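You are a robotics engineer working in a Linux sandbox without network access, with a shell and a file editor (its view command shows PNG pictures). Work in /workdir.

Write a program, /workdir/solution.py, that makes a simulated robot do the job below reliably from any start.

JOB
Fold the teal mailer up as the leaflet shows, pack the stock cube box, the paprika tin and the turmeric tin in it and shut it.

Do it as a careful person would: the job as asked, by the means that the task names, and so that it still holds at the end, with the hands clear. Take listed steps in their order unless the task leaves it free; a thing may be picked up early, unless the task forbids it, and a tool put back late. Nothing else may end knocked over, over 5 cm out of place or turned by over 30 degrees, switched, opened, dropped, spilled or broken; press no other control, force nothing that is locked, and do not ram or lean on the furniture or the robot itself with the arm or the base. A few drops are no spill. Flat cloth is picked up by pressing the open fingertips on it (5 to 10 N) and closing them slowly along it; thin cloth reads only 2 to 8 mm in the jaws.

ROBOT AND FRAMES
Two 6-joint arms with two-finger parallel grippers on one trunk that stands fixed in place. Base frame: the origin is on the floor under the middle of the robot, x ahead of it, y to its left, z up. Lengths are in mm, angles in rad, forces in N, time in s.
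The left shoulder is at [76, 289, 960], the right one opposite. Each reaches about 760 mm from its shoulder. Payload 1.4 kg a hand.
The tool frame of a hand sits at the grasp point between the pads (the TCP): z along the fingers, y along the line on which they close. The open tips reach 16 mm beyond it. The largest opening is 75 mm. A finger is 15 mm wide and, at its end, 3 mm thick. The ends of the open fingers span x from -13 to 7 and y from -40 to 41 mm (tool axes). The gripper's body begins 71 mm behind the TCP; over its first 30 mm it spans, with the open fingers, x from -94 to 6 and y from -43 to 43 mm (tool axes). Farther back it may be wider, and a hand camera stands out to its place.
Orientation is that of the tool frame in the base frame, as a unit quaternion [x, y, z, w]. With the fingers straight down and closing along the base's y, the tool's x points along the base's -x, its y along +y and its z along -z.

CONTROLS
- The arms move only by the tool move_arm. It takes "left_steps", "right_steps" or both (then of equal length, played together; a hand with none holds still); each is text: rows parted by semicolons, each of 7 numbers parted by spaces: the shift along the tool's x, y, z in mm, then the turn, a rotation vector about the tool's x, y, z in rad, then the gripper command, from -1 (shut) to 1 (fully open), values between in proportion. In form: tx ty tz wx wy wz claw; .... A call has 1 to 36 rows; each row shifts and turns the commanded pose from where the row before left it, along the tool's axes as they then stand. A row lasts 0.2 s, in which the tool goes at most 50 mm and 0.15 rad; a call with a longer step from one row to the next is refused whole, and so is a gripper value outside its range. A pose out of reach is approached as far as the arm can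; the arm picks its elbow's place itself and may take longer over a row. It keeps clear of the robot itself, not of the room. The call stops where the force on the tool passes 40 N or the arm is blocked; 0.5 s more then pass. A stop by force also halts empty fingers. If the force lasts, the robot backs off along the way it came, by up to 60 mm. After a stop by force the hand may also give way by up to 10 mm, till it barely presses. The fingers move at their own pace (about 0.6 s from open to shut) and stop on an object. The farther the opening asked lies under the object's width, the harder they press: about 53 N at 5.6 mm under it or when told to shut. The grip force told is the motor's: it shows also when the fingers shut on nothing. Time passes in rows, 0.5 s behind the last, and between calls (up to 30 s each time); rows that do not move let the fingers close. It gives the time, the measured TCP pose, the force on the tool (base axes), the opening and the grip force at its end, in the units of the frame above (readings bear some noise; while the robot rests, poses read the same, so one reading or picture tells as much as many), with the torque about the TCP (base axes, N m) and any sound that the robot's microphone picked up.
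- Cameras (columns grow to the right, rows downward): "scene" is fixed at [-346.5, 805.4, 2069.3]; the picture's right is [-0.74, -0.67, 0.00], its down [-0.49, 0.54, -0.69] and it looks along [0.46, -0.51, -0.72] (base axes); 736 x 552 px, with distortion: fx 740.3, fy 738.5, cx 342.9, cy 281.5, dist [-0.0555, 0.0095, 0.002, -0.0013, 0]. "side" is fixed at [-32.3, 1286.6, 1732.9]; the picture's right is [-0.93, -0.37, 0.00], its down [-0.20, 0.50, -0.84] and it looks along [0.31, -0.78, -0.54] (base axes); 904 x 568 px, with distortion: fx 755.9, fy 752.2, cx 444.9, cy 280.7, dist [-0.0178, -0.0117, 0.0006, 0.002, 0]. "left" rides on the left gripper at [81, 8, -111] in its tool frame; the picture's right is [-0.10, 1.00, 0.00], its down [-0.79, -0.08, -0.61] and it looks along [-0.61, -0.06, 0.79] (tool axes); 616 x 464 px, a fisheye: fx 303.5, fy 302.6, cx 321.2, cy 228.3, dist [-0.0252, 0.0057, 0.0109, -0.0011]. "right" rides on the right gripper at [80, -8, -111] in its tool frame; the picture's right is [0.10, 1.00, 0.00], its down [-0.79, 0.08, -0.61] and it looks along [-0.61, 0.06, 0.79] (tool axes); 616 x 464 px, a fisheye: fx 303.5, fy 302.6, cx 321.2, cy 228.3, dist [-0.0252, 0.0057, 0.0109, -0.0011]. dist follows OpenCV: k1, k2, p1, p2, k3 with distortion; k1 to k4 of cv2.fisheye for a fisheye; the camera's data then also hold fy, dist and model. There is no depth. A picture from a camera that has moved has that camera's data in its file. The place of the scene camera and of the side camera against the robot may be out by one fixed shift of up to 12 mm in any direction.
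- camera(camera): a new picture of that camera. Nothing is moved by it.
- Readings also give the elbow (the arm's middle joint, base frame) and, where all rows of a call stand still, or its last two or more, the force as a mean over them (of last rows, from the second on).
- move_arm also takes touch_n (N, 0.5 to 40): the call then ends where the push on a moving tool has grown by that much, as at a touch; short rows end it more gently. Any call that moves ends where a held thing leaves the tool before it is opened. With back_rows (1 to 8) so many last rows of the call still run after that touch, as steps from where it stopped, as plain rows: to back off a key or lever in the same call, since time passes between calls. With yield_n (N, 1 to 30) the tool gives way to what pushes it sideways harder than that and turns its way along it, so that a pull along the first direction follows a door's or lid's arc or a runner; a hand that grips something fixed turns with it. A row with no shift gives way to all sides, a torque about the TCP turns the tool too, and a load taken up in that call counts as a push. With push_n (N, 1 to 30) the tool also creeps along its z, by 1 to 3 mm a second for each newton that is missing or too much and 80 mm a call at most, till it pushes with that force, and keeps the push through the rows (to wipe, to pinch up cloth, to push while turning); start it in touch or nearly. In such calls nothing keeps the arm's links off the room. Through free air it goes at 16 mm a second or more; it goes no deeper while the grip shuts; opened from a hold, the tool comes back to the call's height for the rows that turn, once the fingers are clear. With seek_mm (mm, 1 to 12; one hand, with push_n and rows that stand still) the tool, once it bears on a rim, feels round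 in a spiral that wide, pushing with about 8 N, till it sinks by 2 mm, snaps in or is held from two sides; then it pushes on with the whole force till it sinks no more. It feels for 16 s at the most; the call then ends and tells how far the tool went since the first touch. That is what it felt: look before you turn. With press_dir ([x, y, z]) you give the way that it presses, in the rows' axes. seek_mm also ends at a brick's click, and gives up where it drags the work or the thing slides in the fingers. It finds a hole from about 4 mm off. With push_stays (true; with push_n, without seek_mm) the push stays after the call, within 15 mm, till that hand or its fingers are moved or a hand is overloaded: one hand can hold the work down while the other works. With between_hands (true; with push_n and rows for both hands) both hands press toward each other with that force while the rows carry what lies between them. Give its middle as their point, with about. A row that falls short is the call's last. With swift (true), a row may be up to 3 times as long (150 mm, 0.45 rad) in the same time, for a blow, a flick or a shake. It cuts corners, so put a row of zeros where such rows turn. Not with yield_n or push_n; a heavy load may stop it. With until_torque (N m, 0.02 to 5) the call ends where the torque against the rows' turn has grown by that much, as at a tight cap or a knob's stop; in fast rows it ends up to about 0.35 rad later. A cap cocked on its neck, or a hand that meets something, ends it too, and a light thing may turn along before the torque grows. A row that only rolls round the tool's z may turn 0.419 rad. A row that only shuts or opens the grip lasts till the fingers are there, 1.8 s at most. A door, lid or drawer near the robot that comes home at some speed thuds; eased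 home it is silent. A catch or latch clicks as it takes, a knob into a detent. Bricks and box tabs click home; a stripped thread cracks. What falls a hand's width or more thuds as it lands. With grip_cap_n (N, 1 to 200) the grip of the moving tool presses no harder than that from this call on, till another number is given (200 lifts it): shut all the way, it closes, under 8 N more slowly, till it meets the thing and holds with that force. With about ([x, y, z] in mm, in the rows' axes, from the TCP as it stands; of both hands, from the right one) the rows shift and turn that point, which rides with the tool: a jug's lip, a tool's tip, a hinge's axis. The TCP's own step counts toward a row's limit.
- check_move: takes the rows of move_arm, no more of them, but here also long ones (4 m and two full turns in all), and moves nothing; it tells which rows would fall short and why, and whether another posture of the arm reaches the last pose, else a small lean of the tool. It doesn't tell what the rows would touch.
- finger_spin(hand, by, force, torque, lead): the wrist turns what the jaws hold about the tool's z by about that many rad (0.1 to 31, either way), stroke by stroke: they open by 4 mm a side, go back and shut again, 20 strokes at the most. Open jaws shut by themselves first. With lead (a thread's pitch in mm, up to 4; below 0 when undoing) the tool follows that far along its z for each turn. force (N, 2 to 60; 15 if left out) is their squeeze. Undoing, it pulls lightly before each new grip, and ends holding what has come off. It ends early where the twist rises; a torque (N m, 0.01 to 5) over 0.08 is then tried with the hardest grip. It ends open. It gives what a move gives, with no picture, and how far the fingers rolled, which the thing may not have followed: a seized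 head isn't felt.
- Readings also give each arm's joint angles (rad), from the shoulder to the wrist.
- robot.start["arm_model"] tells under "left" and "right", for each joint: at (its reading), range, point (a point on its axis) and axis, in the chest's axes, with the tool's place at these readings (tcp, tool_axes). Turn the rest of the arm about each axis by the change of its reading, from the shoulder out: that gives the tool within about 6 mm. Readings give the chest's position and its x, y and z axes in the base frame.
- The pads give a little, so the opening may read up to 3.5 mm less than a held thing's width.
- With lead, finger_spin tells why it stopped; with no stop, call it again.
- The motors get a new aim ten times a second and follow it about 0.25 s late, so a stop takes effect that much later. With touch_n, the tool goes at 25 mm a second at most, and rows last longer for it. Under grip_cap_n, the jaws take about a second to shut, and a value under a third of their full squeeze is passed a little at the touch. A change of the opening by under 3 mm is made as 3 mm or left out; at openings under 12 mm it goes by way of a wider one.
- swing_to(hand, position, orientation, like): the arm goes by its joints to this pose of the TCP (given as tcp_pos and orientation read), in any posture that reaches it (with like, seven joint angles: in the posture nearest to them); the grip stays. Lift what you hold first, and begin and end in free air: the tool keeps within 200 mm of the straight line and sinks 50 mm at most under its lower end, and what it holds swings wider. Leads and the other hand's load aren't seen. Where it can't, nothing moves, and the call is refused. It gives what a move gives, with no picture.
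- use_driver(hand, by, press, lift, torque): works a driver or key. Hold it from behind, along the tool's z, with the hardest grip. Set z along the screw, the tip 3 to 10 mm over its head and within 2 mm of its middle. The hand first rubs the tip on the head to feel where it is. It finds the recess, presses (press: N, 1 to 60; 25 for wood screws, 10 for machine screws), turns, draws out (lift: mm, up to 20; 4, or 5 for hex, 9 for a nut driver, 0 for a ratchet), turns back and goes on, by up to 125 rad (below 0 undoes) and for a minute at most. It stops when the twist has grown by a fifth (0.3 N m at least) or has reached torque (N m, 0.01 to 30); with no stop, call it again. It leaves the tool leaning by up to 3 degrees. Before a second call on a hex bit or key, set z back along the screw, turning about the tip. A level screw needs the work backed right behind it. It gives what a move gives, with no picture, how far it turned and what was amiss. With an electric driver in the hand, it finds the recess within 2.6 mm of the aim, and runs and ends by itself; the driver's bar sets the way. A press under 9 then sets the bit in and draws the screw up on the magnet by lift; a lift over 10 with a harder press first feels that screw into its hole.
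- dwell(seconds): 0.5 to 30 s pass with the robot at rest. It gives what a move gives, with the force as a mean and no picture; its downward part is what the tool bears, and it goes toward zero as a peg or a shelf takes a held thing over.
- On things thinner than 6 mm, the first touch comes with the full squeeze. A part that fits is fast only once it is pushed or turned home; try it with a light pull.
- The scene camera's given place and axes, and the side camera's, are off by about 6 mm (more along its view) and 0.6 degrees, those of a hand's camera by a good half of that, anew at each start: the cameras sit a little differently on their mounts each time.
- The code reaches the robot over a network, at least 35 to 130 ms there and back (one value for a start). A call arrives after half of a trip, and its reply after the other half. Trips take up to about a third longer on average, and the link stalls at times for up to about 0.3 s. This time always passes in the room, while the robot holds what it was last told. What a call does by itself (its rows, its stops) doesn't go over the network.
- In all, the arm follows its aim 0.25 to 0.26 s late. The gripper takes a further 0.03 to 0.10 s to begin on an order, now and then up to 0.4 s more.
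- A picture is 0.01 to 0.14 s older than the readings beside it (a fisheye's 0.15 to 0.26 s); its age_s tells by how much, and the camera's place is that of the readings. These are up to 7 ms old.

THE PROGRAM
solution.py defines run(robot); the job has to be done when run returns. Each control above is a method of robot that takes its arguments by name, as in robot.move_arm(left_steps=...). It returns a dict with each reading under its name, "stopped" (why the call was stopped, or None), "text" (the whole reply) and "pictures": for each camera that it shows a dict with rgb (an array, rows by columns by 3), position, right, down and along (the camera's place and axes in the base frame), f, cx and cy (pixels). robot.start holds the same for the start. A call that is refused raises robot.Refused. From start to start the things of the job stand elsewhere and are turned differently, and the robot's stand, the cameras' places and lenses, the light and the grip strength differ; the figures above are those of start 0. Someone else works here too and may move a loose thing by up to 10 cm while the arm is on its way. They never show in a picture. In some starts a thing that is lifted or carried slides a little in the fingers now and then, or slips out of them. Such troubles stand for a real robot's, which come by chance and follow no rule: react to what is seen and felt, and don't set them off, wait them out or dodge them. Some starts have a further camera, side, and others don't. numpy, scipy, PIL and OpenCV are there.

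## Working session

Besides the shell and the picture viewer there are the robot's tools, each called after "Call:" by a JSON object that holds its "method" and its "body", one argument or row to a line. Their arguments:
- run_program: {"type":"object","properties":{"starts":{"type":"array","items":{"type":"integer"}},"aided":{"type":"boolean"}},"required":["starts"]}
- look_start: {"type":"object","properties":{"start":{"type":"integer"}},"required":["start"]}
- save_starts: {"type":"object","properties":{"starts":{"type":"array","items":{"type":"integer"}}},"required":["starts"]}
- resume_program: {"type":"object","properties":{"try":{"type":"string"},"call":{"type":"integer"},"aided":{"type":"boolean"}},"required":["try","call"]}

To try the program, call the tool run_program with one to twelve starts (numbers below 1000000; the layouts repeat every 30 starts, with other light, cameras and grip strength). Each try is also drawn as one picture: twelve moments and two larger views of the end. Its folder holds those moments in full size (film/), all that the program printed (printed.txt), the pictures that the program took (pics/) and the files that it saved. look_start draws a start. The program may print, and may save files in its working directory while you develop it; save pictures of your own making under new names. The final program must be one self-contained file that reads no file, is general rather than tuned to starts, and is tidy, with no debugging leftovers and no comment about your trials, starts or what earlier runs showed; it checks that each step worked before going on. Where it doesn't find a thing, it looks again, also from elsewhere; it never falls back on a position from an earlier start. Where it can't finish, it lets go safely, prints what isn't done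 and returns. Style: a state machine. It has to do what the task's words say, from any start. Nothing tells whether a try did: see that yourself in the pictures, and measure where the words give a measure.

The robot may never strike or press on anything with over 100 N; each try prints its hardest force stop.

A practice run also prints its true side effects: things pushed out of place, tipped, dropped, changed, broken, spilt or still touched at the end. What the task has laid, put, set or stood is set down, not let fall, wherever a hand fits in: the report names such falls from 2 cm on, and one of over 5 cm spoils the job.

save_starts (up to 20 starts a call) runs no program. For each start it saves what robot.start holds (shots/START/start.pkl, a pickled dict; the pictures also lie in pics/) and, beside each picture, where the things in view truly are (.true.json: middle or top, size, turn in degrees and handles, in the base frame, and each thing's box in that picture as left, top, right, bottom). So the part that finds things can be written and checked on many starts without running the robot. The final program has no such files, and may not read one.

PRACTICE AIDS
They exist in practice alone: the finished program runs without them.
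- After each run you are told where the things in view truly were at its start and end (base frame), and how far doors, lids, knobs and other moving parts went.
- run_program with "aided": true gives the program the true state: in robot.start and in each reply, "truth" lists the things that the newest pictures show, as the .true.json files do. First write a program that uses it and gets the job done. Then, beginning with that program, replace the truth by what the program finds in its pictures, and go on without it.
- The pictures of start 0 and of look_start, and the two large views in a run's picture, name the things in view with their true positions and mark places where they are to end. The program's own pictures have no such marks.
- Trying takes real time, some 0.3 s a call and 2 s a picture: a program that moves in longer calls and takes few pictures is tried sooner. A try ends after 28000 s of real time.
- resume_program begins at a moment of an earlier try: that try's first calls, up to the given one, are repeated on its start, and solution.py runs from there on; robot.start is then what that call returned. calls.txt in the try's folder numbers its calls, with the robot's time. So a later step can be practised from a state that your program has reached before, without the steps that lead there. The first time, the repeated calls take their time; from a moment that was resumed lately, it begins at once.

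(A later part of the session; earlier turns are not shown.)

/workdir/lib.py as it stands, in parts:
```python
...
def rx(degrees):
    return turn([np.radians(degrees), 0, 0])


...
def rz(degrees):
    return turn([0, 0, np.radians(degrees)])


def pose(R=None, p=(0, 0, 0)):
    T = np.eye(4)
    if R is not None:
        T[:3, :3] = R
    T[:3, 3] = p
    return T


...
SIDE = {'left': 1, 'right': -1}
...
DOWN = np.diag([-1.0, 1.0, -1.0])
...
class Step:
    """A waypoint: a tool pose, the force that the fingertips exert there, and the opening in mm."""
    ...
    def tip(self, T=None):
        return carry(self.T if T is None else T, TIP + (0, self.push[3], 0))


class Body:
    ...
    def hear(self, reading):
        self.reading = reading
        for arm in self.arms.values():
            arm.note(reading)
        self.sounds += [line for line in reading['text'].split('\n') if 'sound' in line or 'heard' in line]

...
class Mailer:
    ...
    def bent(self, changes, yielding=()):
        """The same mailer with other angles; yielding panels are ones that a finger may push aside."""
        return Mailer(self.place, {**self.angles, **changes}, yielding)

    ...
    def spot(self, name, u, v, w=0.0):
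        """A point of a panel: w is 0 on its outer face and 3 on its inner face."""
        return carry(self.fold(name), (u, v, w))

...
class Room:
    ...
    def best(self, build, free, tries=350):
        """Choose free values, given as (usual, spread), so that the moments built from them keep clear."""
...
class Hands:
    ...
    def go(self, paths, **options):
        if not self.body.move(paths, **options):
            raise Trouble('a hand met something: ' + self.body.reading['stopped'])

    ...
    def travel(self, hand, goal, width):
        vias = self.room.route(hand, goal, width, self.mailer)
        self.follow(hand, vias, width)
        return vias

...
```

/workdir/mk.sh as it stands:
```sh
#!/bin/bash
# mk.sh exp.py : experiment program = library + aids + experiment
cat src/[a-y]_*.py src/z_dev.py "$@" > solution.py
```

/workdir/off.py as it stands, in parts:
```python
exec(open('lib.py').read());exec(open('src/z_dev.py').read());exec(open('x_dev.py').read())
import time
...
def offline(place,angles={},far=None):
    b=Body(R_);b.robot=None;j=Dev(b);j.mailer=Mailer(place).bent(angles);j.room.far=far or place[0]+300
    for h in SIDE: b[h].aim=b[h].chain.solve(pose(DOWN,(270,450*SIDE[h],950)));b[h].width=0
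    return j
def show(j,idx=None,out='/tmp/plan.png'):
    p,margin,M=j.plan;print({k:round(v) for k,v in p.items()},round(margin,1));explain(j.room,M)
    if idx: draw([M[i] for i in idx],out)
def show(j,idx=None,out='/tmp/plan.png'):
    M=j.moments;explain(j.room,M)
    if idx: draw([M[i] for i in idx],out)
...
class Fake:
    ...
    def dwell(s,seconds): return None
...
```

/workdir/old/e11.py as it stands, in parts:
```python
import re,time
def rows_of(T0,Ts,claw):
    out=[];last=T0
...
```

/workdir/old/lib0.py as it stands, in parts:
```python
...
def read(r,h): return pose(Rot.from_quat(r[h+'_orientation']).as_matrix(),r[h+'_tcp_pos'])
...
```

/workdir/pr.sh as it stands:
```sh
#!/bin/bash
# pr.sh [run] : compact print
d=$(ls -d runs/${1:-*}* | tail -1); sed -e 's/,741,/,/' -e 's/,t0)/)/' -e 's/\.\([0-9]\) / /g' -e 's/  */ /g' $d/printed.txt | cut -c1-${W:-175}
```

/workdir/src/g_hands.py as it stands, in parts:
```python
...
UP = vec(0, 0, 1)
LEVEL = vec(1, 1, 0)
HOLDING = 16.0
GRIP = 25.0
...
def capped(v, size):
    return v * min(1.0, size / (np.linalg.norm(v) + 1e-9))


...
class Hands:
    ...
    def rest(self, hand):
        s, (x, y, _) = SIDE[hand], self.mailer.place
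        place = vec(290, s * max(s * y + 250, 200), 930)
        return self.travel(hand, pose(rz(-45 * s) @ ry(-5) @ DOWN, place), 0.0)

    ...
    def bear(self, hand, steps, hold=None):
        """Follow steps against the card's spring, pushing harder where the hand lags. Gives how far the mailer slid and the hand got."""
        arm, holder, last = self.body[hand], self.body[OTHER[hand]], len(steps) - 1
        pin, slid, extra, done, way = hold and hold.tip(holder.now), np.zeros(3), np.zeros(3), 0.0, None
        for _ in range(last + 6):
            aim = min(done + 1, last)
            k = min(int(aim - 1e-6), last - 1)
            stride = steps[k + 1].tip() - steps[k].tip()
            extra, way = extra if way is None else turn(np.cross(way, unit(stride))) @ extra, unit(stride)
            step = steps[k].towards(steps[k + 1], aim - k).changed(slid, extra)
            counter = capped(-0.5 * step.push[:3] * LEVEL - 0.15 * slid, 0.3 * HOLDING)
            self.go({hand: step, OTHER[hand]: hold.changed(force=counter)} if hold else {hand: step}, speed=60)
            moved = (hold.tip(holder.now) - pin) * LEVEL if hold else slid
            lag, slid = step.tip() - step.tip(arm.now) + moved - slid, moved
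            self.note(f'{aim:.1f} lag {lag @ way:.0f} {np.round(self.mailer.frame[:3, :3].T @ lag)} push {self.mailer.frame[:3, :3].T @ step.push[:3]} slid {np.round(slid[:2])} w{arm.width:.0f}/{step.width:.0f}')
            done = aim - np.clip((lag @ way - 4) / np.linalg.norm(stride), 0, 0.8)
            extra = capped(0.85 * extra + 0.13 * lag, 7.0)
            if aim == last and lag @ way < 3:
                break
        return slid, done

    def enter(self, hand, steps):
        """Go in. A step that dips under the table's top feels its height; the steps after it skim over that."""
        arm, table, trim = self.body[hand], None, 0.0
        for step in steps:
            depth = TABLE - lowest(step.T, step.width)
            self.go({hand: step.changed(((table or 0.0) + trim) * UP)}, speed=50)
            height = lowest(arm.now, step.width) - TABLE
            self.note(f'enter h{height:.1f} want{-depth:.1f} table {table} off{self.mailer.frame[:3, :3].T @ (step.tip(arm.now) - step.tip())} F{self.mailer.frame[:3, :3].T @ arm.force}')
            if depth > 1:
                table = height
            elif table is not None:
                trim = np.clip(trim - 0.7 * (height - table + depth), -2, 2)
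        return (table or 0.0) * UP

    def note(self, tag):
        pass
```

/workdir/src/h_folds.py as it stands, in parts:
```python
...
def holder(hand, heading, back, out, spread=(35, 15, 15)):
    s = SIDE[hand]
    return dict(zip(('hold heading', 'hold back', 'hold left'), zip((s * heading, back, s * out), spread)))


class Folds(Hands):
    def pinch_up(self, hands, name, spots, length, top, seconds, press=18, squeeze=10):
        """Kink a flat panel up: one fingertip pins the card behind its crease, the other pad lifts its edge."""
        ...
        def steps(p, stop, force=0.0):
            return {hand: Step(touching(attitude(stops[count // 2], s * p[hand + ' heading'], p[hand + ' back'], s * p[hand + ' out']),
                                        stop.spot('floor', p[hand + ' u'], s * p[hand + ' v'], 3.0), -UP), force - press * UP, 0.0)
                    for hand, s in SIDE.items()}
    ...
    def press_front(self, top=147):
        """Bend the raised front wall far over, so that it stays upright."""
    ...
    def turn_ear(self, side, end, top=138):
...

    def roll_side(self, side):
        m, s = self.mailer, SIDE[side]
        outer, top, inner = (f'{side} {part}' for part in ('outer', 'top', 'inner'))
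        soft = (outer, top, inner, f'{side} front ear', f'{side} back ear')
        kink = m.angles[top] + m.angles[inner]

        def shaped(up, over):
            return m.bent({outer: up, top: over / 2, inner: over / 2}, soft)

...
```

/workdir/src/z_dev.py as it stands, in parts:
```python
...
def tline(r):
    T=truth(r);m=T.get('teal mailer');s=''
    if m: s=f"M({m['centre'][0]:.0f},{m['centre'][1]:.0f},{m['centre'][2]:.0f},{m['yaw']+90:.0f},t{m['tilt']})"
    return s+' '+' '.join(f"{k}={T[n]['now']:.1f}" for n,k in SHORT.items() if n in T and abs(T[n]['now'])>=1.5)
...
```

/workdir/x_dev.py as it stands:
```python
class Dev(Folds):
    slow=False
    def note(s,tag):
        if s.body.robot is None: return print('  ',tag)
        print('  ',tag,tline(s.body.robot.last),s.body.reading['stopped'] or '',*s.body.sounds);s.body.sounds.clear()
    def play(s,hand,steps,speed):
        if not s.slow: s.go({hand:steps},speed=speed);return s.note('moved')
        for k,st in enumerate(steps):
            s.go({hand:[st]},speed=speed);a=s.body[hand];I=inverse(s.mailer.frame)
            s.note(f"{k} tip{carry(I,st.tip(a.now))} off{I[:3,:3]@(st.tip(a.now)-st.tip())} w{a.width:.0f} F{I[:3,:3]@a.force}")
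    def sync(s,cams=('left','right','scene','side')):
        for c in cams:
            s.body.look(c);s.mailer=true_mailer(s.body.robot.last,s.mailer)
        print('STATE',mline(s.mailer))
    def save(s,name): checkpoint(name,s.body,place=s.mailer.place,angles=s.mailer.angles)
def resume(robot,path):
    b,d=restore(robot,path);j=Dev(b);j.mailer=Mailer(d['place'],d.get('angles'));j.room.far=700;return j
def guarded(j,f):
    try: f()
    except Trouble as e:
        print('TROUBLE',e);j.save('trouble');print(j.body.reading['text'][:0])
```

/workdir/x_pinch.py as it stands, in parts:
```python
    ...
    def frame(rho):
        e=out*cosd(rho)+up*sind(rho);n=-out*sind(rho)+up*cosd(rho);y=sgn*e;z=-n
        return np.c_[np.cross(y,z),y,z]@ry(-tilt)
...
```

Call:
{"method": "resume_program", "body": {
  "try": "051_start11",
  "call": 131,
  "aided": true
}}

```text
start 11: the program ran to its end; ended at 264 s after 43 calls; force stops 1, the hardest at 40 N; side effects: kit box is still touched; kit box front is still touched; picture: runs/054_start11/film.png
truly, at the start (base frame, mm): teal mailer middle [364.0, 84.0, 741.0], turned -96.0 degrees; stock cube box middle [683.0, -249.0, 762.0], turned -71.0 degrees; teal mailer inside top [368.0, 84.0, 743.0], turned -96.0 degrees; paprika tin middle [603.0, -277.0, 762.0], turned -71.0 degrees; turmeric tin middle [523.0, -305.0, 762.0], turned -71.0 degrees; teal mailer front wall middle [277.0, 93.0, 741.0], turned to 0.0 degrees (shut 90.0, open 0.0); teal mailer right front ear middle [265.0, -27.0, 741.0], turned to -0.0 degrees (shut 90.0, open 0.0); teal mailer right outer wall middle [351.0, -43.0, 741.0], turned to -0.0 degrees (shut 90.0, open 0.0); teal mailer right wall top middle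 [347.0, -75.0, 741.0], turned to 0.0 degrees (shut 90.0, open 0.0); teal mailer right inner wall middle [344.0, -107.0, 741.0], turned to 0.0 degrees (shut 90.0, open 0.0); teal mailer left front ear middle [290.0, 214.0, 741.0], turned to -0.0 degrees (shut 90.0, open 0.0); teal mailer back wall middle [452.0, 75.0, 741.0], turned to -0.0 degrees (shut 90.0, open 0.0); teal mailer right back ear middle [437.0, -45.0, 741.0], turned to 0.0 degrees (shut 90.0, open 0.0); teal mailer left outer wall middle [377.0, 211.0, 741.0], turned to -0.0 degrees (shut 90.0, open 0.0); teal mailer left wall top middle [381.0, 243.0, 741.0], turned to 0.0 degrees (shut 90.0, open 0.0); teal mailer left back ear middle [463.0, 195.0, 741.0], turned to 0.0 degrees (shut 90.0, open 0.0)
truly, at the end (base frame, mm): teal mailer middle [454.0, 83.0, 741.0], turned -103.0 degrees; stock cube box middle [683.0, -249.0, 762.0], turned -71.0 degrees; teal mailer inside top [458.0, 82.0, 743.0], turned -103.0 degrees; paprika tin middle [603.0, -277.0, 762.0], turned -71.0 degrees; turmeric tin middle [523.0, -305.0, 762.0], turned -71.0 degrees; teal mailer front wall middle [416.0, 92.0, 762.0], turned to 134.0 degrees (shut 90.0, open 0.0); teal mailer back wall middle [517.0, 68.0, 770.0], turned to 79.1 degrees (shut 90.0, open 0.0); teal mailer left front ear middle [440.0, 210.0, 764.0], turned to -6.7 degrees (shut 90.0, open 0.0); teal mailer right outer wall middle [425.0, -41.0, 742.0], turned to 0.4 degrees (shut 90.0, open 0.0); teal mailer right front ear middle [385.0, -25.0, 764.0], turned to -6.7 degrees (shut 90.0, open 0.0); teal mailer right back ear middle [491.0, -50.0, 768.0], turned to -5.5 degrees (shut 90.0, open 0.0); teal mailer left outer wall middle [483.0,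 207.0, 742.0], turned to 0.2 degrees (shut 90.0, open 0.0); teal mailer right wall top middle [418.0, -73.0, 742.0], turned to -0.1 degrees (shut 90.0, open 0.0); teal mailer lid middle [532.0, 65.0, 855.0], turned to 0.4 degrees (shut 90.0, open 0.0); teal mailer right lid wing middle [508.0, -41.0, 856.0], turned to 0.1 degrees (shut 90.0, open 0.0); teal mailer left wall top middle [490.0, 239.0, 742.0], turned to -0.0 degrees (shut 90.0, open 0.0)
truly, parts that move: teal mailer front wall turns from 90 (shut) to 0 (open) degrees: 0 at the start, 0 to 144.2 on the way, 134 at the end; teal mailer right front ear turns from 90 (shut) to 0 (open) degrees: -0 at the start, -21.4 to -0 on the way, -6.7 at the end; teal mailer right outer wall turns from 90 (shut) to 0 (open) degrees: -0 at the start, -0 to 0.4 on the way, 0.4 at the end; teal mailer right wall top turns from 90 (shut) to 0 (open) degrees: 0 at the start, -0.1 to 0 on the way, -0.1 at the end; teal mailer right inner wall turns from 90 (shut) to 0 (open) degrees: 0 at the start, 0 to 0 on the way, 0 at the end; teal mailer left front ear turns from 90 (shut) to 0 (open) degrees: -0 at the start, -21.4 to -0 on the way, -6.7 at the end; teal mailer back wall turns from 90 (shut) to 0 (open) degrees: -0 at the start, -0 to 79.9 on the way, 79.1 at the end; teal mailer right back ear turns from 90 (shut) to 0 (open) degrees: 0 at the start, -5.5 to 0 on the way, -5.5 at the end
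0 B=79.8 eRB=-5.5 
   5.8 lag 5 [ 6. -5. -1.] push [ 8.6 -3.5  1.7] slid [3. 3.] w75/75 M(444,83,741,-10,t0) F=68.6 B=79.8 eRB=-5.5 
   6.6 lag 2 [ 3. -5. -2.] push [ 9.2 -3.6 -0.1] slid [3. 3.] w75/75 M(444,83,741,-10,t0) F=82.4 B=79.8 eRB=-5.5 
   7.6 lag 2 [ 2.  5. -0.] push [ 8.9 -3.6 -2.2] slid [3. 3.] w75/75 M(444,83,741,-10,t0) F=95.8 B=79.8 eRB=-5.5 wL=25.2 
   8.0 lag 2 [ 2.  6. -0.] push [ 8.7 -2.5 -2.5] slid [3. 3.] w75/75 M(444,83,741,-11,t0) F=98.9 B=79.8 eRB=-5.5 wL=25.2 
   held M(444,83,741,-11,t0) F=98.9 B=79.8 eRB=-5.5 wL=25.2 
STATE (444.7,83.9,-10.6) F=52 B=80 flap=-1 eLB=-6 eRB=-6 wL=25
CHECKPOINT lift0 call 158
   plan left 6.6 heading=-62 back=-46 left=11 end back=-38 end left=37 v=26 hold u=14 apart=56 hold heading=87 hold back=-3 hold left=-31 M(445,84,741,-11,t0) F=52.5 B=79.8 eRB=-5.5 
   enter h20.3 want22.2 table None off[-2.  -0.3 -2. ] F[-1.8 -0.4  2.7] M(445,84,741,-11,t0) F=52.5 B=79.8 eRB=-5.5 
   1.0 lag -1 [-1.  1. -0.] push [ 1.  -0.   0.8] slid [-2.  1.] w0/0 M(445,84,741,-11,t0) F=59.1 B=79.8 eRB=-5.5 
   2.0 lag -3 [-2. -2. -3.] push [4.  0.1 1.9] slid [-0.  1.] w0/0 M(445,84,741,-11,t0) F=75.4 B=79.8 eRB=-5.5 
   3.0 lag -6 [-5. -2. -3.] push [ 6.  -0.1  0.9] slid [-1.  1.] w0/0 M(445,84,741,-11,t0) F=91.0 B=79.8 eRB=-5.5 
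   4.0 lag -2 [-2. -0. -1.] push [ 5.5 -0.4 -0.7] slid [-1.  1.] w0/0 M(445,84,741,-11,t0) F=99.9 B=79.8 eRB=-5.5 
   5.0 lag 5 [ 6. -0.  5.] push [ 5.1 -0.3 -2. ] slid [-1.  1.] w0/0 M(445,84,741,-11,t0) F=106.3 B=79.8 eRB=-5.5 
   5.9 lag 5 [ 8. -1.  6.] push [ 5.6 -0.3 -2.6] slid [-1.  1.] w0/0 M(445,84,741,-11,t0) F=118.6 B=79.8 eRB=-5.5 
   6.8 lag 3 [ 8. -2.  7.] push [ 6.1 -0.4 -3.2] slid [-0.  1.] w0/0 M(445,84,741,-11,t0) F=133.5 B=79.8 eRB=-5.5 
   7.8 lag 7 [13. -2.  3.] push [ 6.2 -0.5 -4. ] slid [-0.  2.] w0/0 M(445,84,741,-11,t0) F=139.9 B=79.8 eLF=-8.8 eRF=-8.8 eRB=-5.5 
   8.0 lag 7 [14. -1.  4.] push [ 7.2 -0.7 -4. ] slid [0. 2.] w0/0 M(445,84,741,-11,t0) F=143.5 B=79.8 eLF=-18.0 eRF=-18.0 eRB=-5.5 
   8.0 lag 6 [13. -1.  4.] push [ 8.5 -0.8 -3.7] slid [-1.  3.] w0/0 M(445,84,741,-11,t0) F=144.0 B=79.8 eLF=-20.6 eRF=-20.6 eRB=-5.5 
   8.0 lag 7 [13. -1.  3.] push [ 9.4 -0.7 -3.5] slid [-0.  3.] w0/0 M(445,84,741,-11,t0) F=144.2 B=79.8 eLF=-21.4 eRF=-21.4 eRB=-5.5 
TROUBLE a hand met something: stopped in row 1 (right hand): the force on the tool passed its limit at 40 N (the readings are from after the stop); the commanded pose is now the measured one
CHECKPOINT trouble call 174
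```

```bash
cd /workdir && W=150 ./pr.sh | sed 's/ eRB=-5//;s/ eLB=-5//;s/ wL=25//' | head -40
```

```text
 plan left 4 heading=-90 first back=-33 back=-43 left=1 v=23 hold u=-30 apart=78 hold heading=87 hold back=10 hold left=-43 M(438,82,-7)
 enter h4 want6 table None off[-2 1 -1.6] F[-3 2 3.5] M(438,82,-7) F=4 B=79 
 enter h0 want-3 table None off[-1. -0 4.1] F[-2 -1. 9.5] M(438,82,-7) F=4 B=79 
 enter h2 want1 table 0.6439352083697258 off[-1 0 1.3] F[ 2 -3 -4.1] M(438,82,-7) F=4 B=79 
 enter h1 want1 table 0.6439352083697258 off[-4 2 -0.1] F[-5 2 4.7] M(438,82,-7) F=4 B=79 
 enter h1 want1 table 0.6439352083697258 off[-8 2 -0.2] F[-6 1 6.2] M(438,82,-7) F=4 B=79 
 enter h0 want1 table 0.6439352083697258 off[-7 3 -0.7] F[-6 2 2.9] M(438,82,-7) F=4 B=79 
 enter h3 want1 table 0.6439352083697258 off[-3 6 2.1] F[-3 0 -1.5] M(440,82,-8) F=8 B=79 
 1 lag -3 [-0. -6. -3.] push [ 7 -0. 1.9] slid [0. 1.] w75/75 M(441,83,-9) F=20 B=79 
 2 lag -6 [-2. -6. -5.] push [ 8 -0 3.6] slid [2. 2.] w75/75 M(441,83,-9) F=35 B=79 
 3 lag -2 [ 0. -8. -3.] push [ 7 -1 3.7] slid [1. 2.] w75/75 M(442,83,-9) F=43 B=79 
 4 lag 8 [ 8. -7. 1.] push [ 5. -2 3.3] slid [2. 2.] w75/75 M(442,83,-9) F=45 B=79 
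 4 lag 9 [ 9. -6. 1.] push [ 6 -2 2.9] slid [2. 3.] w75/75 M(443,83,-10) F=50 B=79 
 5 lag 8 [ 8. -7. 1.] push [ 7 -3. 2.4] slid [2. 3.] w75/75 M(444,83,-10) F=57 B=79 
 5 lag 5 [ 6. -5. -1.] push [ 8 -3 1.7] slid [3. 3.] w75/75 M(444,83,-10) F=68 B=79 
 6 lag 2 [ 3. -5. -2.] push [ 9 -3 -0.1] slid [3. 3.] w75/75 M(444,83,-10) F=82 B=79 
 7 lag 2 [ 2. 5. -0.] push [ 8 -3 -2.2] slid [3. 3.] w75/75 M(444,83,-10) F=95 B=79 
 8 lag 2 [ 2. 6. -0.] push [ 8 -2 -2.5] slid [3. 3.] w75/75 M(444,83,-11) F=98 B=79 
 held M(444,83,-11) F=98 B=79 
STATE (444.7,83.9,-10.6) F=52 B=80 flap=-1 eLB=-6 eRB=-6
CHECKPOINT lift0 call 158
 plan left 6 heading=-62 back=-46 left=11 end back=-38 end left=37 v=26 hold u=14 apart=56 hold heading=87 hold back=-3 hold left=-31 M(445,84,-11) F=
 enter h20 want22 table None off[-2. -0 -2. ] F[-1 -0 2.7] M(445,84,-11) F=52 B=79 
 1 lag -1 [-1. 1. -0.] push [ 1. -0. 0.8] slid [-2. 1.] w0/0 M(445,84,-11) F=59 B=79 
 2 lag -3 [-2. -2. -3.] push [4. 0 1.9] slid [-0. 1.] w0/0 M(445,84,-11) F=75 B=79 
 3 lag -6 [-5. -2. -3.] push [ 6. -0 0.9] slid [-1. 1.] w0/0 M(445,84,-11) F=91 B=79 
 4 lag -2 [-2. -0. -1.] push [ 5 -0 -0.7] slid [-1. 1.] w0/0 M(445,84,-11) F=99 B=79 
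 5 lag 5 [ 6. -0. 5.] push [ 5 -0 -2. ] slid [-1. 1.] w0/0 M(445,84,-11) F=106 B=79 
 5 lag 5 [ 8. -1. 6.] push [ 5 -0 -2.6] slid [-1. 1.] w0/0 M(445,84,-11) F=118 B=79 
 6 lag 3 [ 8. -2. 7.] push [ 6 -0 -3.2] slid [-0. 1.] w0/0 M(445,84,-11) F=133 B=79 
 7 lag 7 [13. -2. 3.] push [ 6 -0 -4. ] slid [-0. 2.] w0/0 M(445,84,-11) F=139 B=79 eLF=-8 eRF=-8 
 8 lag 7 [14. -1. 4.] push [ 7 -0 -4. ] slid [0. 2.] w0/0 M(445,84,-11) F=143 B=79 eLF=-18 eRF=-18 
 8 lag 6 [13. -1. 4.] push [ 8 -0 -3.7] slid [-1. 3.] w0/0 M(445,84,-11) F=144 B=79 eLF=-20 eRF=-20 
 8 lag 7 [13. -1. 3.] push [ 9 -0 -3.5] slid [-0. 3.] w0/0 M(445,84,-11) F=144 B=79 eLF=-21 eRF=-21 
TROUBLE a hand met something: stopped in row 1 (right hand): the force on the tool passed its limit at 40 N (the readings are from after the stop); th
CHECKPOINT trouble call 174
```

```bash
cd /workdir && python - <<'E'
s=open('src/g_hands.py').read()
s=s.replace("HOLDING = 16.0","HOLDING = 14.0")
s=s.replace("""            counter = capped(-0.5 * step.push[:3] * LEVEL - 0.15 * slid, 0.3 * HOLDING)
""","""            weight = np.clip(weight + 0.6 * (holder.force[2] - HOLDING - 1), -5, 8)
            counter = capped(-0.4 * step.push[:3] * LEVEL - 0.15 * slid, 0.25 * HOLDING) + weight * UP
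""")
s=s.replace("pin, slid, extra, done, way = hold and hold.tip(holder.now), np.zeros(3), np.zeros(3), 0.0, None","pin, slid, extra, done, way, weight = hold and hold.tip(holder.now), np.zeros(3), np.zeros(3), 0.0, None, 0.0")
s=s.replace("""self.note(f'{aim:.1f} lag {lag @ way:.0f} {np.round(self.mailer.frame[:3, :3].T @ lag)} push {self.mailer.frame[:3, :3].T @ step.push[:3]} slid {np.round(slid[:2])} w{arm.width:.0f}/{step.width:.0f}')""",
"""self.note(f'{aim:.1f} lag{np.round(self.mailer.frame[:3, :3].T @ lag)} P{np.round(self.mailer.frame[:3, :3].T @ step.push[:3])} H{holder.force[2]:.0f} s{np.linalg.norm(slid):.0f}' + (f' w{arm.width:.0f}/{step.width:.0f}' if 0 < step.width < 75 else ''))""")
s=s.replace("""            self.note(f'enter h{height:.1f} want{-depth:.1f} table {table} off{self.mailer.frame[:3, :3].T @ (step.tip(arm.now) - step.tip())} F{self.mailer.frame[:3, :3].T @ arm.force}')
""","""            if table is not None:
                self.note(f'enter h{height - table:.1f} table {table:.1f} off{np.round(self.mailer.frame[:3, :3].T @ (step.tip(arm.now) - step.tip()))} F{arm.force[2]:.0f}')
""")
open('src/g_hands.py','w').write(s)
s=open('x_dev.py').read()
s=s.replace("""        print('  ',tag,tline(s.body.robot.last),s.body.reading['stopped'] or '',*s.body.sounds);s.body.sounds.clear()""",
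"""        t=tline(s.body.robot.last).split();old=getattr(s,'old',{});new={}
        for w in t:
            k=w.split('=')[0] if '=' in w else 'M';new[k]=w if k=='M' else f"{k}={float(w.split('=')[1]):.0f}"
        s.old={**old,**new};line=' '.join([tag,*[v for k,v in new.items() if old.get(k)!=v],(s.body.reading['stopped'] or '')[:60],*s.body.sounds])
        print(' ',re.sub(r' +',' ',re.sub(r'(\\d)\\.( |\\])',r'\\1\\2',line)).replace('[ ','[').replace('-0 ','0 ').replace(',741,',',').replace(',t0)',')'));s.body.sounds.clear()""")
s='import re\n'+s
open('x_dev.py','w').write(s)
E
cat > pr.sh <<'E'
#!/bin/bash
d=$(ls -d runs/${1:-*}* | tail -1); cut -c1-${W:-175} $d/printed.txt
E
cat > e.py <<'E'
def run(robot):
    j=resume(robot,'054_start11/ck_lift0.pkl')
    def f():
        j.press_front();j.sync();j.save('front')
        n=j.note;j.note=lambda t:n(t) if t[:4] in('plan','held') else None
        for side,end in product(('left','right'),('front','back')):
            j.turn_ear(side,end);j.sync(['left','right','side'])
        j.rest('left');j.rest('right');j.sync();j.save('ears')
    guarded(j,f)
E
./mk.sh x_dev.py e.py
```

```text
(no output)
```

Call:
{"method": "resume_program", "body": {
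  "try": "054_start11",
  "call": 158,
  "aided": true
}}

```text
start 11: the program ran to its end; ended at 409 s after 104 calls; force stops 0; side effects: none; picture: runs/055_start11/film.png
truly, at the start (base frame, mm): teal mailer middle [364.0, 84.0, 741.0], turned -96.0 degrees; stock cube box middle [683.0, -249.0, 762.0], turned -71.0 degrees; teal mailer inside top [368.0, 84.0, 743.0], turned -96.0 degrees; paprika tin middle [603.0, -277.0, 762.0], turned -71.0 degrees; turmeric tin middle [523.0, -305.0, 762.0], turned -71.0 degrees; teal mailer front wall middle [277.0, 93.0, 741.0], turned to 0.0 degrees (shut 90.0, open 0.0); teal mailer right front ear middle [265.0, -27.0, 741.0], turned to -0.0 degrees (shut 90.0, open 0.0); teal mailer right outer wall middle [351.0, -43.0, 741.0], turned to -0.0 degrees (shut 90.0, open 0.0); teal mailer right wall top middle [347.0, -75.0, 741.0], turned to 0.0 degrees (shut 90.0, open 0.0); teal mailer right inner wall middle [344.0, -107.0, 741.0], turned to 0.0 degrees (shut 90.0, open 0.0); teal mailer left front ear middle [290.0, 214.0, 741.0], turned to -0.0 degrees (shut 90.0, open 0.0); teal mailer back wall middle [452.0, 75.0, 741.0], turned to -0.0 degrees (shut 90.0, open 0.0); teal mailer right back ear middle [437.0, -45.0, 741.0], turned to 0.0 degrees (shut 90.0, open 0.0); teal mailer left outer wall middle [377.0, 211.0, 741.0], turned to -0.0 degrees (shut 90.0, open 0.0); teal mailer left wall top middle [381.0, 243.0, 741.0], turned to 0.0 degrees (shut 90.0, open 0.0); teal mailer left back ear middle [463.0, 195.0, 741.0], turned to 0.0 degrees (shut 90.0, open 0.0)
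truly, at the end (base frame, mm): teal mailer middle [459.0, 85.0, 741.0], turned -105.0 degrees; stock cube box middle [683.0, -249.0, 762.0], turned -71.0 degrees; teal mailer inside top [463.0, 84.0, 743.0], turned -105.0 degrees; paprika tin middle [603.0, -277.0, 762.0], turned -71.0 degrees; turmeric tin middle [523.0, -305.0, 762.0], turned -71.0 degrees; teal mailer right inner wall middle [408.0, -100.0, 743.0], turned to -0.0 degrees (shut 90.0, open 0.0); teal mailer right wall top middle [417.0, -69.0, 742.0], turned to -0.1 degrees (shut 90.0, open 0.0); teal mailer left front ear middle [448.0, 191.0, 774.0], turned to 80.0 degrees (shut 90.0, open 0.0); teal mailer right front ear middle [394.0, -1.0, 774.0], turned to 78.7 degrees (shut 90.0, open 0.0); teal mailer right outer wall middle [425.0, -38.0, 742.0], turned to 0.7 degrees (shut 90.0, open 0.0); teal mailer right lid wing middle [520.0, -44.0, 853.0], turned to 0.1 degrees (shut 90.0, open 0.0); teal mailer left inner wall middle [510.0, 270.0, 742.0], turned to -0.0 degrees (shut 90.0, open 0.0); teal mailer left wall top middle [502.0, 239.0, 742.0], turned to -0.0 degrees (shut 90.0, open 0.0); teal mailer right back ear middle [474.0, -21.0, 776.0], turned to 83.4 degrees (shut 90.0, open 0.0); teal mailer front wall middle [397.0, 102.0, 770.0], turned to 78.4 degrees (shut 90.0, open 0.0); teal mailer left outer wall middle [493.0, 208.0, 742.0], turned to 0.4 degrees (shut 90.0, open 0.0)
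truly, parts that move: teal mailer front wall turns from 90 (shut) to 0 (open) degrees: 0 at the start, 0 to 140.5 on the way, 78.4 at the end; teal mailer right front ear turns from 90 (shut) to 0 (open) degrees: -0 at the start, -11.9 to 134.7 on the way, 78.7 at the end; teal mailer right outer wall turns from 90 (shut) to 0 (open) degrees: -0 at the start, -0 to 0.9 on the way, 0.7 at the end; teal mailer right wall top turns from 90 (shut) to 0 (open) degrees: 0 at the start, -0.1 to 0 on the way, -0.1 at the end; teal mailer right inner wall turns from 90 (shut) to 0 (open) degrees: 0 at the start, 0 to 0 on the way, -0 at the end; teal mailer left front ear turns from 90 (shut) to 0 (open) degrees: -0 at the start, -11.9 to 136.5 on the way, 80 at the end; teal mailer back wall turns from 90 (shut) to 0 (open) degrees: -0 at the start, -0 to 86.1 on the way, 72.6 at the end; teal mailer right back ear turns from 90 (shut) to 0 (open) degrees: 0 at the start, -5.5 to 142.3 on the way, 83.4 at the end
  plan left 6.6 heading=-62 back=-46 left=11 end back=-38 end left=37 v=26 hold u=14 apart=56 hold heading=87 hold back=-3 hold left=-31 M(445,84,-11) F=52 B=80 eRB=-6 
  1.0 lag[0 2 1] P[1 0 1] H16 s1 F=59 
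  2.0 lag[-2 -2 -3] P[4 0 2] H15 s1 F=75 
  3.0 lag[-6 -3 -3] P[6 0 1] H16 s3 M(446,85,-12) F=90 
  4.0 lag[-2 0 -1] P[6 0 -1] H14 s3 F=99 
  5.0 lag[4 0 5] P[5 0 -2] H15 s3 F=107 
  6.0 lag[10 -1 8] P[5 0 -3] H15 s3 M(447,85,-12) F=117 
  6.7 lag[10 -1 7] P[6 0 -3] H15 s3 F=130 
  7.6 lag[9 -2 4] P[7 0 -4] H15 s4 M(452,85,-13) F=137 B=79 eLF=-5 eRF=-5 
  8.0 lag[6 -4 1] P[7 -1 -4] H14 s5 M(457,84,-15) F=139 eLF=-8 eRF=-8 
  8.0 lag[6 -2 2] P[7 -1 -4] H16 s6 F=140 eLF=-10 eRF=-10 
  8.0 lag[6 -2 2] P[8 -1 -4] H15 s6 eLF=-11 eRF=-11 
  8.0 lag[6 -4 2] P[8 -1 -4] H15 s6 eLF=-12 eRF=-12 
  held M(458,84,-15) 
STATE (457.7,84.3,-15.3) F=83 B=79 flap=-1 eLF=-1 eRF=-1 eLB=-6 eRB=-5 oR=1 wL=25
CHECKPOINT front call 181
  plan left 8.7 lean=47 skew=30 roll=21 end lean=47 end skew=7 height=22 hold u=-12 apart=32 hold heading=60 hold back=-8 hold left=-24 F=83 eRB=-5 
  held F=80 eLF=136 eLB=-5 wL=25 
STATE (458.0,84.6,-15.3) F=80 B=79 flap=-1 eLF=80 eRF=-1 eLB=-5 eRB=-5 oR=1 wL=25
  plan left 3.0 lean=45 skew=-26 roll=-2 end lean=66 end skew=-28 height=26 hold u=-6 apart=25 hold heading=26 hold back=-23 hold left=-30 eLF=80 
  held M(459,85,-15) B=76 eLB=140 
STATE (458.9,85.0,-15.4) F=80 B=76 flap=-1 eLF=80 eRF=-1 eLB=82 eRB=-5 oR=1 wL=25
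  plan right 11.2 lean=46 skew=27 roll=28 end lean=44 end skew=14 height=23 hold u=4 apart=35 hold heading=-84 hold back=-9 hold left=14 eLB=82 
  held F=78 eRF=135 
STATE (458.9,85.1,-15.6) F=78 B=76 flap=-1 eLF=80 eRF=79 eLB=82 eRB=-5 oR=1 wL=25
  plan right 8.4 lean=49 skew=3 roll=0 end lean=64 end skew=-29 height=24 hold u=3 apart=29 hold heading=-79 hold back=-9 hold left=27 eRF=79 
  held B=73 eRB=142 
STATE (459.1,85.0,-15.4) F=78 B=73 flap=-1 eLF=80 eRF=79 eLB=82 eRB=83 oR=1 wL=25
STATE (458.8,85.3,-15.4) F=78 B=73 flap=-1 eLF=80 eRF=79 eLB=82 eRB=83 oR=1 wL=25
CHECKPOINT ears call 262
```

```bash
cd /workdir && python - <<'E'
s=open('src/h_folds.py').read()
s=s.replace("""    def roll_side(self, side):""","""    def right_walls(self, side, press=14):
        \"\"\"Press the two ears of a side down with the backs of the fingers, which draws the front and back wall upright.\"\"\"
        m, s, ears = self.mailer, SIDE[side], (f'{side} front ear', f'{side} back ear')
        upright = m.bent({'front': 91, 'back': 91}, ears)

        def build(p):
            R = m.frame[:3, :3] @ rz(s * p['skew']) @ rx(-s * p['lean']) @ rz(s * p['roll']) @ DOWN

            def placed(mailer, above, force=0.0):
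                tops = [mailer.spot(ear, e * 112, s * 125, 1.5) for ear, e in zip(ears, (-1, 1))]
                T = pose(R, np.mean(tops, 0) + above * UP - R @ (-10, 0, 9))
                return mailer.bent({}, ears), {side: Step(T, -force * UP, 52.0, speed=40)}
            return [placed(m, 40), placed(m, 8), placed(upright, 0, press)]
        p, margin = self.room.best(build, {'lean': (35, 10), 'skew': (0, 5), 'roll': (90, 4)})
        self.moments = build(p)
        self.note(f'plan walls {margin:.1f} ' + ' '.join(f'{k}={v:.0f}' for k, v in p.items()))
        if self.body.robot is None:
            return
        above, near, down = (steps[side] for _, steps in build(p))
        self.travel(side, above.T, above.width)
        self.go({side: [near, down]})
        self.body.hear(self.body.robot.dwell(seconds=2))
        self.note(f'held F{self.body[side].force}')
        self.go({side: [Step(down.T), near, above]})
        self.mailer = m.bent({'front': 85, 'back': 85})

    def roll_side(self, side):""")
open('src/h_folds.py','w').write(s)
E
cat src/[a-y]_*.py > lib.py; cat > /tmp/t.py <<'E'
exec(open('off.py').read())
A={'back':73,'front':78,'left wing':26,'left back ear':82,'right back ear':83,'left front ear':80,'right front ear':79}
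for pl in ((459,85,-15),(430,0,0),(430,200,10)):
  for side in SIDE:
    j=offline(pl,A,700);j.right_walls(side);show(j)
j=offline((459,85,-15),A,700);j.right_walls('right');show(j,[2])
j.pinch_up(['right'],'right inner',[(u,-159.7) for u in (0,-18,-36,18)],59.3,30,4);show(j)
E
time python /tmp/t.py
```

```text
   plan walls 2.4 lean=50 skew=6 roll=94
   2 l:card=2
   plan walls -1.9 lean=41 skew=-8 roll=82
   0 r:joint=-1
   1 r:joint=-1
   2 r:joint=-2 r:card=-2
   plan walls 2.1 lean=51 skew=5 roll=94
   2 l:card=2
   plan walls 7.3 lean=40 skew=5 roll=87
   2 r:card=7
   plan walls 2.4 lean=50 skew=6 roll=94
   2 l:card=2
   plan walls 5.3 lean=42 skew=1 roll=85
   0 r:joint=7
   1 r:joint=7
   2 r:joint=6 r:card=5
   plan walls -1.9 lean=41 skew=-8 roll=82
   0 r:joint=-1
   1 r:joint=-1
   2 r:joint=-2 r:card=-2
   pinch right inner right ((-18, -159.7), -1, 0) -2.7
   2 r:card=-3
real	0m7.576s
user	0m7.582s
sys	0m0.080s
```

View /tmp/plan.png

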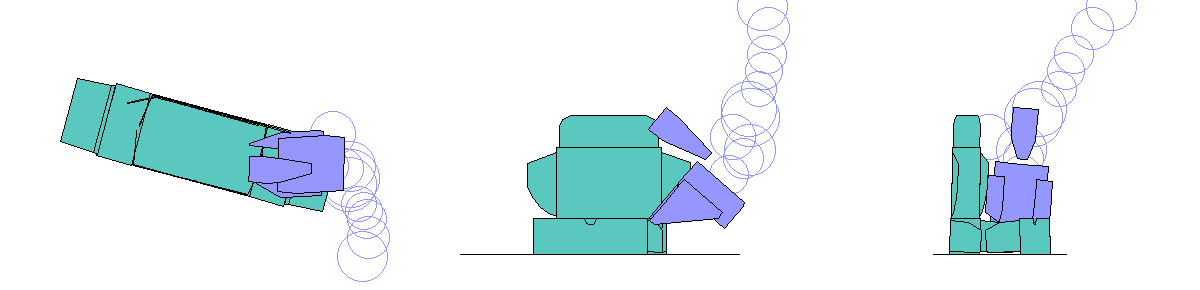

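```bash
cd /workdir && python - <<'E'
s=open('src/h_folds.py').read()
a=s.index("    def right_walls(");b=s.index("    def roll_side(")
s=s[:a]+'''    def right_walls(self, press=14):
        """Press the two ears of a side down with the backs of the fingers, which draws the front and back wall upright."""
        m, found = self.mailer, []
        for side, s in SIDE.items():
            ears = (f'{side} front ear', f'{side} back ear')

            def build(p):
                R = m.frame[:3, :3] @ rz(s * p['skew']) @ rx(-s * p['lean']) @ rz(s * p['roll']) @ DOWN

                def placed(mailer, above, force=0.0):
                    tops = [mailer.spot(ear, e * 112, s * 125, 1.5) for ear, e in zip(ears, (-1, 1))]
                    T = pose(R, np.mean(tops, 0) + above * UP - R @ (-10, 0, 9))
                    return mailer.bent({}, ears), {side: Step(T, -force * UP, 52.0, speed=40)}
                return [placed(m, 40), placed(m, 8), placed(m.bent({'front': 91, 'back': 91}), 0, press)]
            p, margin = self.room.best(build, {'lean': (40, 10), 'skew': (0, 5), 'roll': (90, 4)})
            found.append((margin, side, build(p)))
        margin, side, self.moments = max(found)
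        self.note(f'plan walls {side} {margin:.1f}')
        if self.body.robot is None:
            return
        above, near, down = (steps[side] for _, steps in self.moments)
        self.travel(side, above.T, above.width)
        self.go({side: [near, down]})
        self.body.hear(self.body.robot.dwell(seconds=2))
        self.note(f'held F{self.body[side].force}')
        self.go({side: [Step(down.T), near, above]})
        self.mailer = m.bent({'front': 85, 'back': 85})

'''+s[b:]
open('src/h_folds.py','w').write(s)
E
cat > e.py <<'E'
def run(robot):
    j=resume(robot,'055_start11/ck_ears.pkl')
    def f():
        h=j.pinch_up(['right'],'right inner',[(u,-159.7) for u in (0,-18,-36,18)],59.3,30,4);j.rest(h);j.sync()
        j.right_walls();j.sync();j.save('upright')
        j.roll_side('right');j.rest('left');j.rest('right');j.sync();j.save('right')
    guarded(j,f)
E
./mk.sh x_dev.py e.py
```

```text
(no output)
```

Call:
{"method": "resume_program", "body": {
  "try": "055_start11",
  "call": 262,
  "aided": true
}}

```text
start 11: the program ran to its end; ended at 501 s after 57 calls; force stops 0; side effects: none; picture: runs/056_start11/film.png
truly, at the start (base frame, mm): teal mailer middle [364.0, 84.0, 741.0], turned -96.0 degrees; stock cube box middle [683.0, -249.0, 762.0], turned -71.0 degrees; teal mailer inside top [368.0, 84.0, 743.0], turned -96.0 degrees; paprika tin middle [603.0, -277.0, 762.0], turned -71.0 degrees; turmeric tin middle [523.0, -305.0, 762.0], turned -71.0 degrees; teal mailer front wall middle [277.0, 93.0, 741.0], turned to 0.0 degrees (shut 90.0, open 0.0); teal mailer right front ear middle [265.0, -27.0, 741.0], turned to -0.0 degrees (shut 90.0, open 0.0); teal mailer right outer wall middle [351.0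, -43.0, 741.0], turned to -0.0 degrees (shut 90.0, open 0.0); teal mailer right wall top middle [347.0, -75.0, 741.0], turned to 0.0 degrees (shut 90.0, open 0.0); teal mailer right inner wall middle [344.0, -107.0, 741.0], turned to 0.0 degrees (shut 90.0, open 0.0); teal mailer left front ear middle [290.0, 214.0, 741.0], turned to -0.0 degrees (shut 90.0, open 0.0); teal mailer back wall middle [452.0, 75.0, 741.0], turned to -0.0 degrees (shut 90.0, open 0.0); teal mailer right back ear middle [437.0, -45.0, 741.0], turned to 0.0 degrees (shut 90.0, open 0.0); teal mailer left outer wall middle [377.0, 211.0, 741.0], turned to -0.0 degrees (shut 90.0, open 0.0); teal mailer left wall top middle [381.0, 243.0, 741.0], turned to 0.0 degrees (shut 90.0, open 0.0); teal mailer left back ear middle [463.0, 195.0, 741.0], turned to 0.0 degrees (shut 90.0, open 0.0)
truly, at the end (base frame, mm): teal mailer middle [462.0, 82.0, 741.0], turned -106.0 degrees; stock cube box middle [683.0, -249.0, 762.0], turned -71.0 degrees; teal mailer inside top [466.0, 81.0, 743.0], turned -106.0 degrees; paprika tin middle [603.0, -277.0, 762.0], turned -71.0 degrees; turmeric tin middle [523.0, -305.0, 762.0], turned -71.0 degrees; teal mailer right inner wall middle [432.0, -24.0, 807.0], turned to 68.9 degrees (shut 90.0, open 0.0); teal mailer left front ear middle [454.0, 189.0, 773.0], turned to 77.4 degrees (shut 90.0, open 0.0); teal mailer right front ear middle [399.0, -3.0, 773.0], turned to 80.4 degrees (shut 90.0, open 0.0); teal mailer right lid wing middle [505.0, -43.0, 857.0], turned to 0.1 degrees (shut 90.0, open 0.0); teal mailer right outer wall middle [430.0, -30.0, 764.0], turned to 51.2 degrees (shut 90.0, open 0.0); teal mailer right back ear middle [471.0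, -23.0, 773.0], turned to 83.4 degrees (shut 90.0, open 0.0); teal mailer left inner wall middle [516.0, 266.0, 742.0], turned to -0.0 degrees (shut 90.0, open 0.0); teal mailer left wall top middle [507.0, 235.0, 742.0], turned to -0.0 degrees (shut 90.0, open 0.0); teal mailer front wall middle [402.0, 99.0, 770.0], turned to 81.9 degrees (shut 90.0, open 0.0); teal mailer left outer wall middle [498.0, 204.0, 742.0], turned to 0.2 degrees (shut 90.0, open 0.0); teal mailer left lid wing middle [556.0, 166.0, 858.0], turned to 25.0 degrees (shut 90.0, open 0.0)
truly, parts that move: teal mailer front wall turns from 90 (shut) to 0 (open) degrees: 0 at the start, 0 to 140.5 on the way, 81.9 at the end; teal mailer right front ear turns from 90 (shut) to 0 (open) degrees: -0 at the start, -11.9 to 134.7 on the way, 80.4 at the end; teal mailer right outer wall turns from 90 (shut) to 0 (open) degrees: -0 at the start, -0.2 to 91.7 on the way, 51.2 at the end; teal mailer right wall top turns from 90 (shut) to 0 (open) degrees: 0 at the start, -1.6 to 65.2 on the way, 32.7 at the end; teal mailer right inner wall turns from 90 (shut) to 0 (open) degrees: 0 at the start, 0 to 120.9 on the way, 68.9 at the end; teal mailer left front ear turns from 90 (shut) to 0 (open) degrees: -0 at the start, -11.9 to 136.5 on the way, 77.4 at the end; teal mailer back wall turns from 90 (shut) to 0 (open) degrees: -0 at the start, -0 to 86.1 on the way, 81.9 at the end; teal mailer right back ear turns from 90 (shut) to 0 (open) degrees: 0 at the start, -5.5 to 142.3 on the way, 83.4 at the end
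  pinch right inner right ((-18, -159.7), -1, 0) -2.6 M(459,85,-15) F=78 eLF=80 eRF=79 eRB=83 
  shut w63.0 F[1.8 -0.4 16.8] M(458,81,742,-15) B=73 
  lifted w60.3 F[-1.6 -2.3 14.3] tR=9 iR=23 
  held w60.3 
STATE (457.9,82.3,-15.4) F=78 B=73 flap=-1 eLF=80 eRF=79 eLB=82 eRB=83 tR=-1 iR=7 wL=25
  plan walls left 4.5 M(458,82,742,-15) iR=7 
  held F[2.6 -0.2 14.1] M(461,81,-16) B=82 eLF=77 eLB=77 wL=25 
STATE (461.8,81.3,-16.0) F=79 B=82 flap=-1 eLF=77 eRF=79 eLB=77 eRB=83 tR=-1 iR=7 wL=25
CHECKPOINT upright call 282
  plan right 10.4 lean=44 low tilt=-8 tilt=-29 u=1 hold u=5 apart=30 hold heading=-86 hold back=-14 hold left=35 F=79 
  enter h2.2 table -2.8 off[-1 0 -3] F-4 
  enter h2.1 table -2.8 off[-2 -1 -3] F2 
  enter h-0.3 table -2.8 off[-2 -11 -5] F6 M(462,81,-16) tR=-2 
  1.0 lag[2 15 6] P[0 0 1] H16 s0 
  1.2 lag[2 15 4] P[0 2 3] H16 s1 M(462,82,-16) iR=11 
  2.1 lag[0 -8 -11] P[0 4 3] H16 s1 eRF=78 oR=11 tR=14 iR=25 
  3.1 lag[-1 -5 -5] P[0 3 1] H14 s0 oR=26 tR=11 iR=21 
  4.1 lag[3 -3 0] P[0 3 -0] H15 s1 oR=40 tR=10 iR=20 
  5.1 lag[4 -1 2] P[1 2 -1] H15 s1 F=78 eRF=80 oR=56 tR=8 iR=18 
  6.1 lag[2 -1 3] P[1 2 -1] H16 s0 B=81 eRF=85 eRB=86 oR=72 iR=17 
  7.1 lag[1 0 3] P[1 2 -1] H15 s0 w2/3 eRF=89 eRB=89 oR=87 tR=7 
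  8.1 lag[0 -4 -4] P[1 2 -1] H14 s1 w40/39 M(463,82,-16) eRF=90 eRB=90 oR=90 tR=9 iR=20 
  9.1 lag[1 -4 0] P[1 2 -3] H16 s0 w52/53 eRF=93 eRB=94 oR=91 tR=34 iR=28 
  10.1 lag[0 -4 0] P[1 1 -3] H15 s0 w52/52 eRF=96 tR=53 
  11.1 lag[0 -3 -1] P[1 1 -3] H15 s0 w50/50 F=79 eRF=98 eRB=95 tR=64 iR=34 
  12.1 lag[-1 -6 -6] P[1 1 -3] H15 s0 w46/46 eRF=99 eRB=100 oR=92 tR=65 iR=43 
  12.8 lag[-1 -3 -2] P[0 1 -3] H16 s1 w41/41 eRF=92 eRB=90 oR=89 tR=62 iR=70 
  13.8 lag[-1 -2 -6] P[0 1 -2] H15 s0 w33/33 eRF=90 eRB=89 tR=59 iR=85 
  14.6 lag[0 -2 -9] P[0 1 -1] H15 s1 w24/24 F=80 eRF=91 eRB=91 oR=90 tR=56 iR=100 
  15.5 lag[-3 -1 -13] P[0 0 -1] H14 s1 w17/13 eRF=90 eRB=90 iR=111 
  16.0 lag[-3 -1 -14] P[0 1 -2] H15 s0 w13/4 F=81 tR=57 iR=115 
  16.0 lag[-2 1 -13] P[-1 1 -4] H14 s0 w9/4 B=82 tR=58 iR=121 
  held F=82 tR=59 iR=120 
STATE (461.8,82.2,-16.4) F=82 B=82 flap=-1 eLF=77 eRF=80 eLB=77 eRB=83 oR=51 tR=33 iR=69 wL=25
CHECKPOINT right call 319
```

```bash
cd /workdir && W=150 ./pr.sh | head -22
```

```text
  pinch right inner right ((-18, -159.7), -1, 0) -2.6 M(459,85,-15) F=78 eLF=80 eRF=79 eRB=83 
  shut w63.0 F[1.8 -0.4 16.8] M(458,81,742,-15) B=73 
  lifted w60.3 F[-1.6 -2.3 14.3] tR=9 iR=23 
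  held w60.3 
STATE (457.9,82.3,-15.4) F=78 B=73 flap=-1 eLF=80 eRF=79 eLB=82 eRB=83 tR=-1 iR=7 wL=25
  plan walls left 4.5 M(458,82,742,-15) iR=7 
  held F[2.6 -0.2 14.1] M(461,81,-16) B=82 eLF=77 eLB=77 wL=25 
STATE (461.8,81.3,-16.0) F=79 B=82 flap=-1 eLF=77 eRF=79 eLB=77 eRB=83 tR=-1 iR=7 wL=25
CHECKPOINT upright call 282
  plan right 10.4 lean=44 low tilt=-8 tilt=-29 u=1 hold u=5 apart=30 hold heading=-86 hold back=-14 hold left=35 F=79 
  enter h2.2 table -2.8 off[-1 0 -3] F-4 
  enter h2.1 table -2.8 off[-2 -1 -3] F2 
  enter h-0.3 table -2.8 off[-2 -11 -5] F6 M(462,81,-16) tR=-2 
  1.0 lag[2 15 6] P[0 0 1] H16 s0 
  1.2 lag[2 15 4] P[0 2 3] H16 s1 M(462,82,-16) iR=11 
  2.1 lag[0 -8 -11] P[0 4 3] H16 s1 eRF=78 oR=11 tR=14 iR=25 
  3.1 lag[-1 -5 -5] P[0 3 1] H14 s0 oR=26 tR=11 iR=21 
  4.1 lag[3 -3 0] P[0 3 -0] H15 s1 oR=40 tR=10 iR=20 
  5.1 lag[4 -1 2] P[1 2 -1] H15 s1 F=78 eRF=80 oR=56 tR=8 iR=18 
  6.1 lag[2 -1 3] P[1 2 -1] H16 s0 B=81 eRF=85 eRB=86 oR=72 iR=17 
  7.1 lag[1 0 3] P[1 2 -1] H15 s0 w2/3 eRF=89 eRB=89 oR=87 tR=7 
  8.1 lag[0 -4 -4] P[1 2 -1] H14 s1 w40/39 M(463,82,-16) eRF=90 eRB=90 oR=90 tR=9 iR=20 
```

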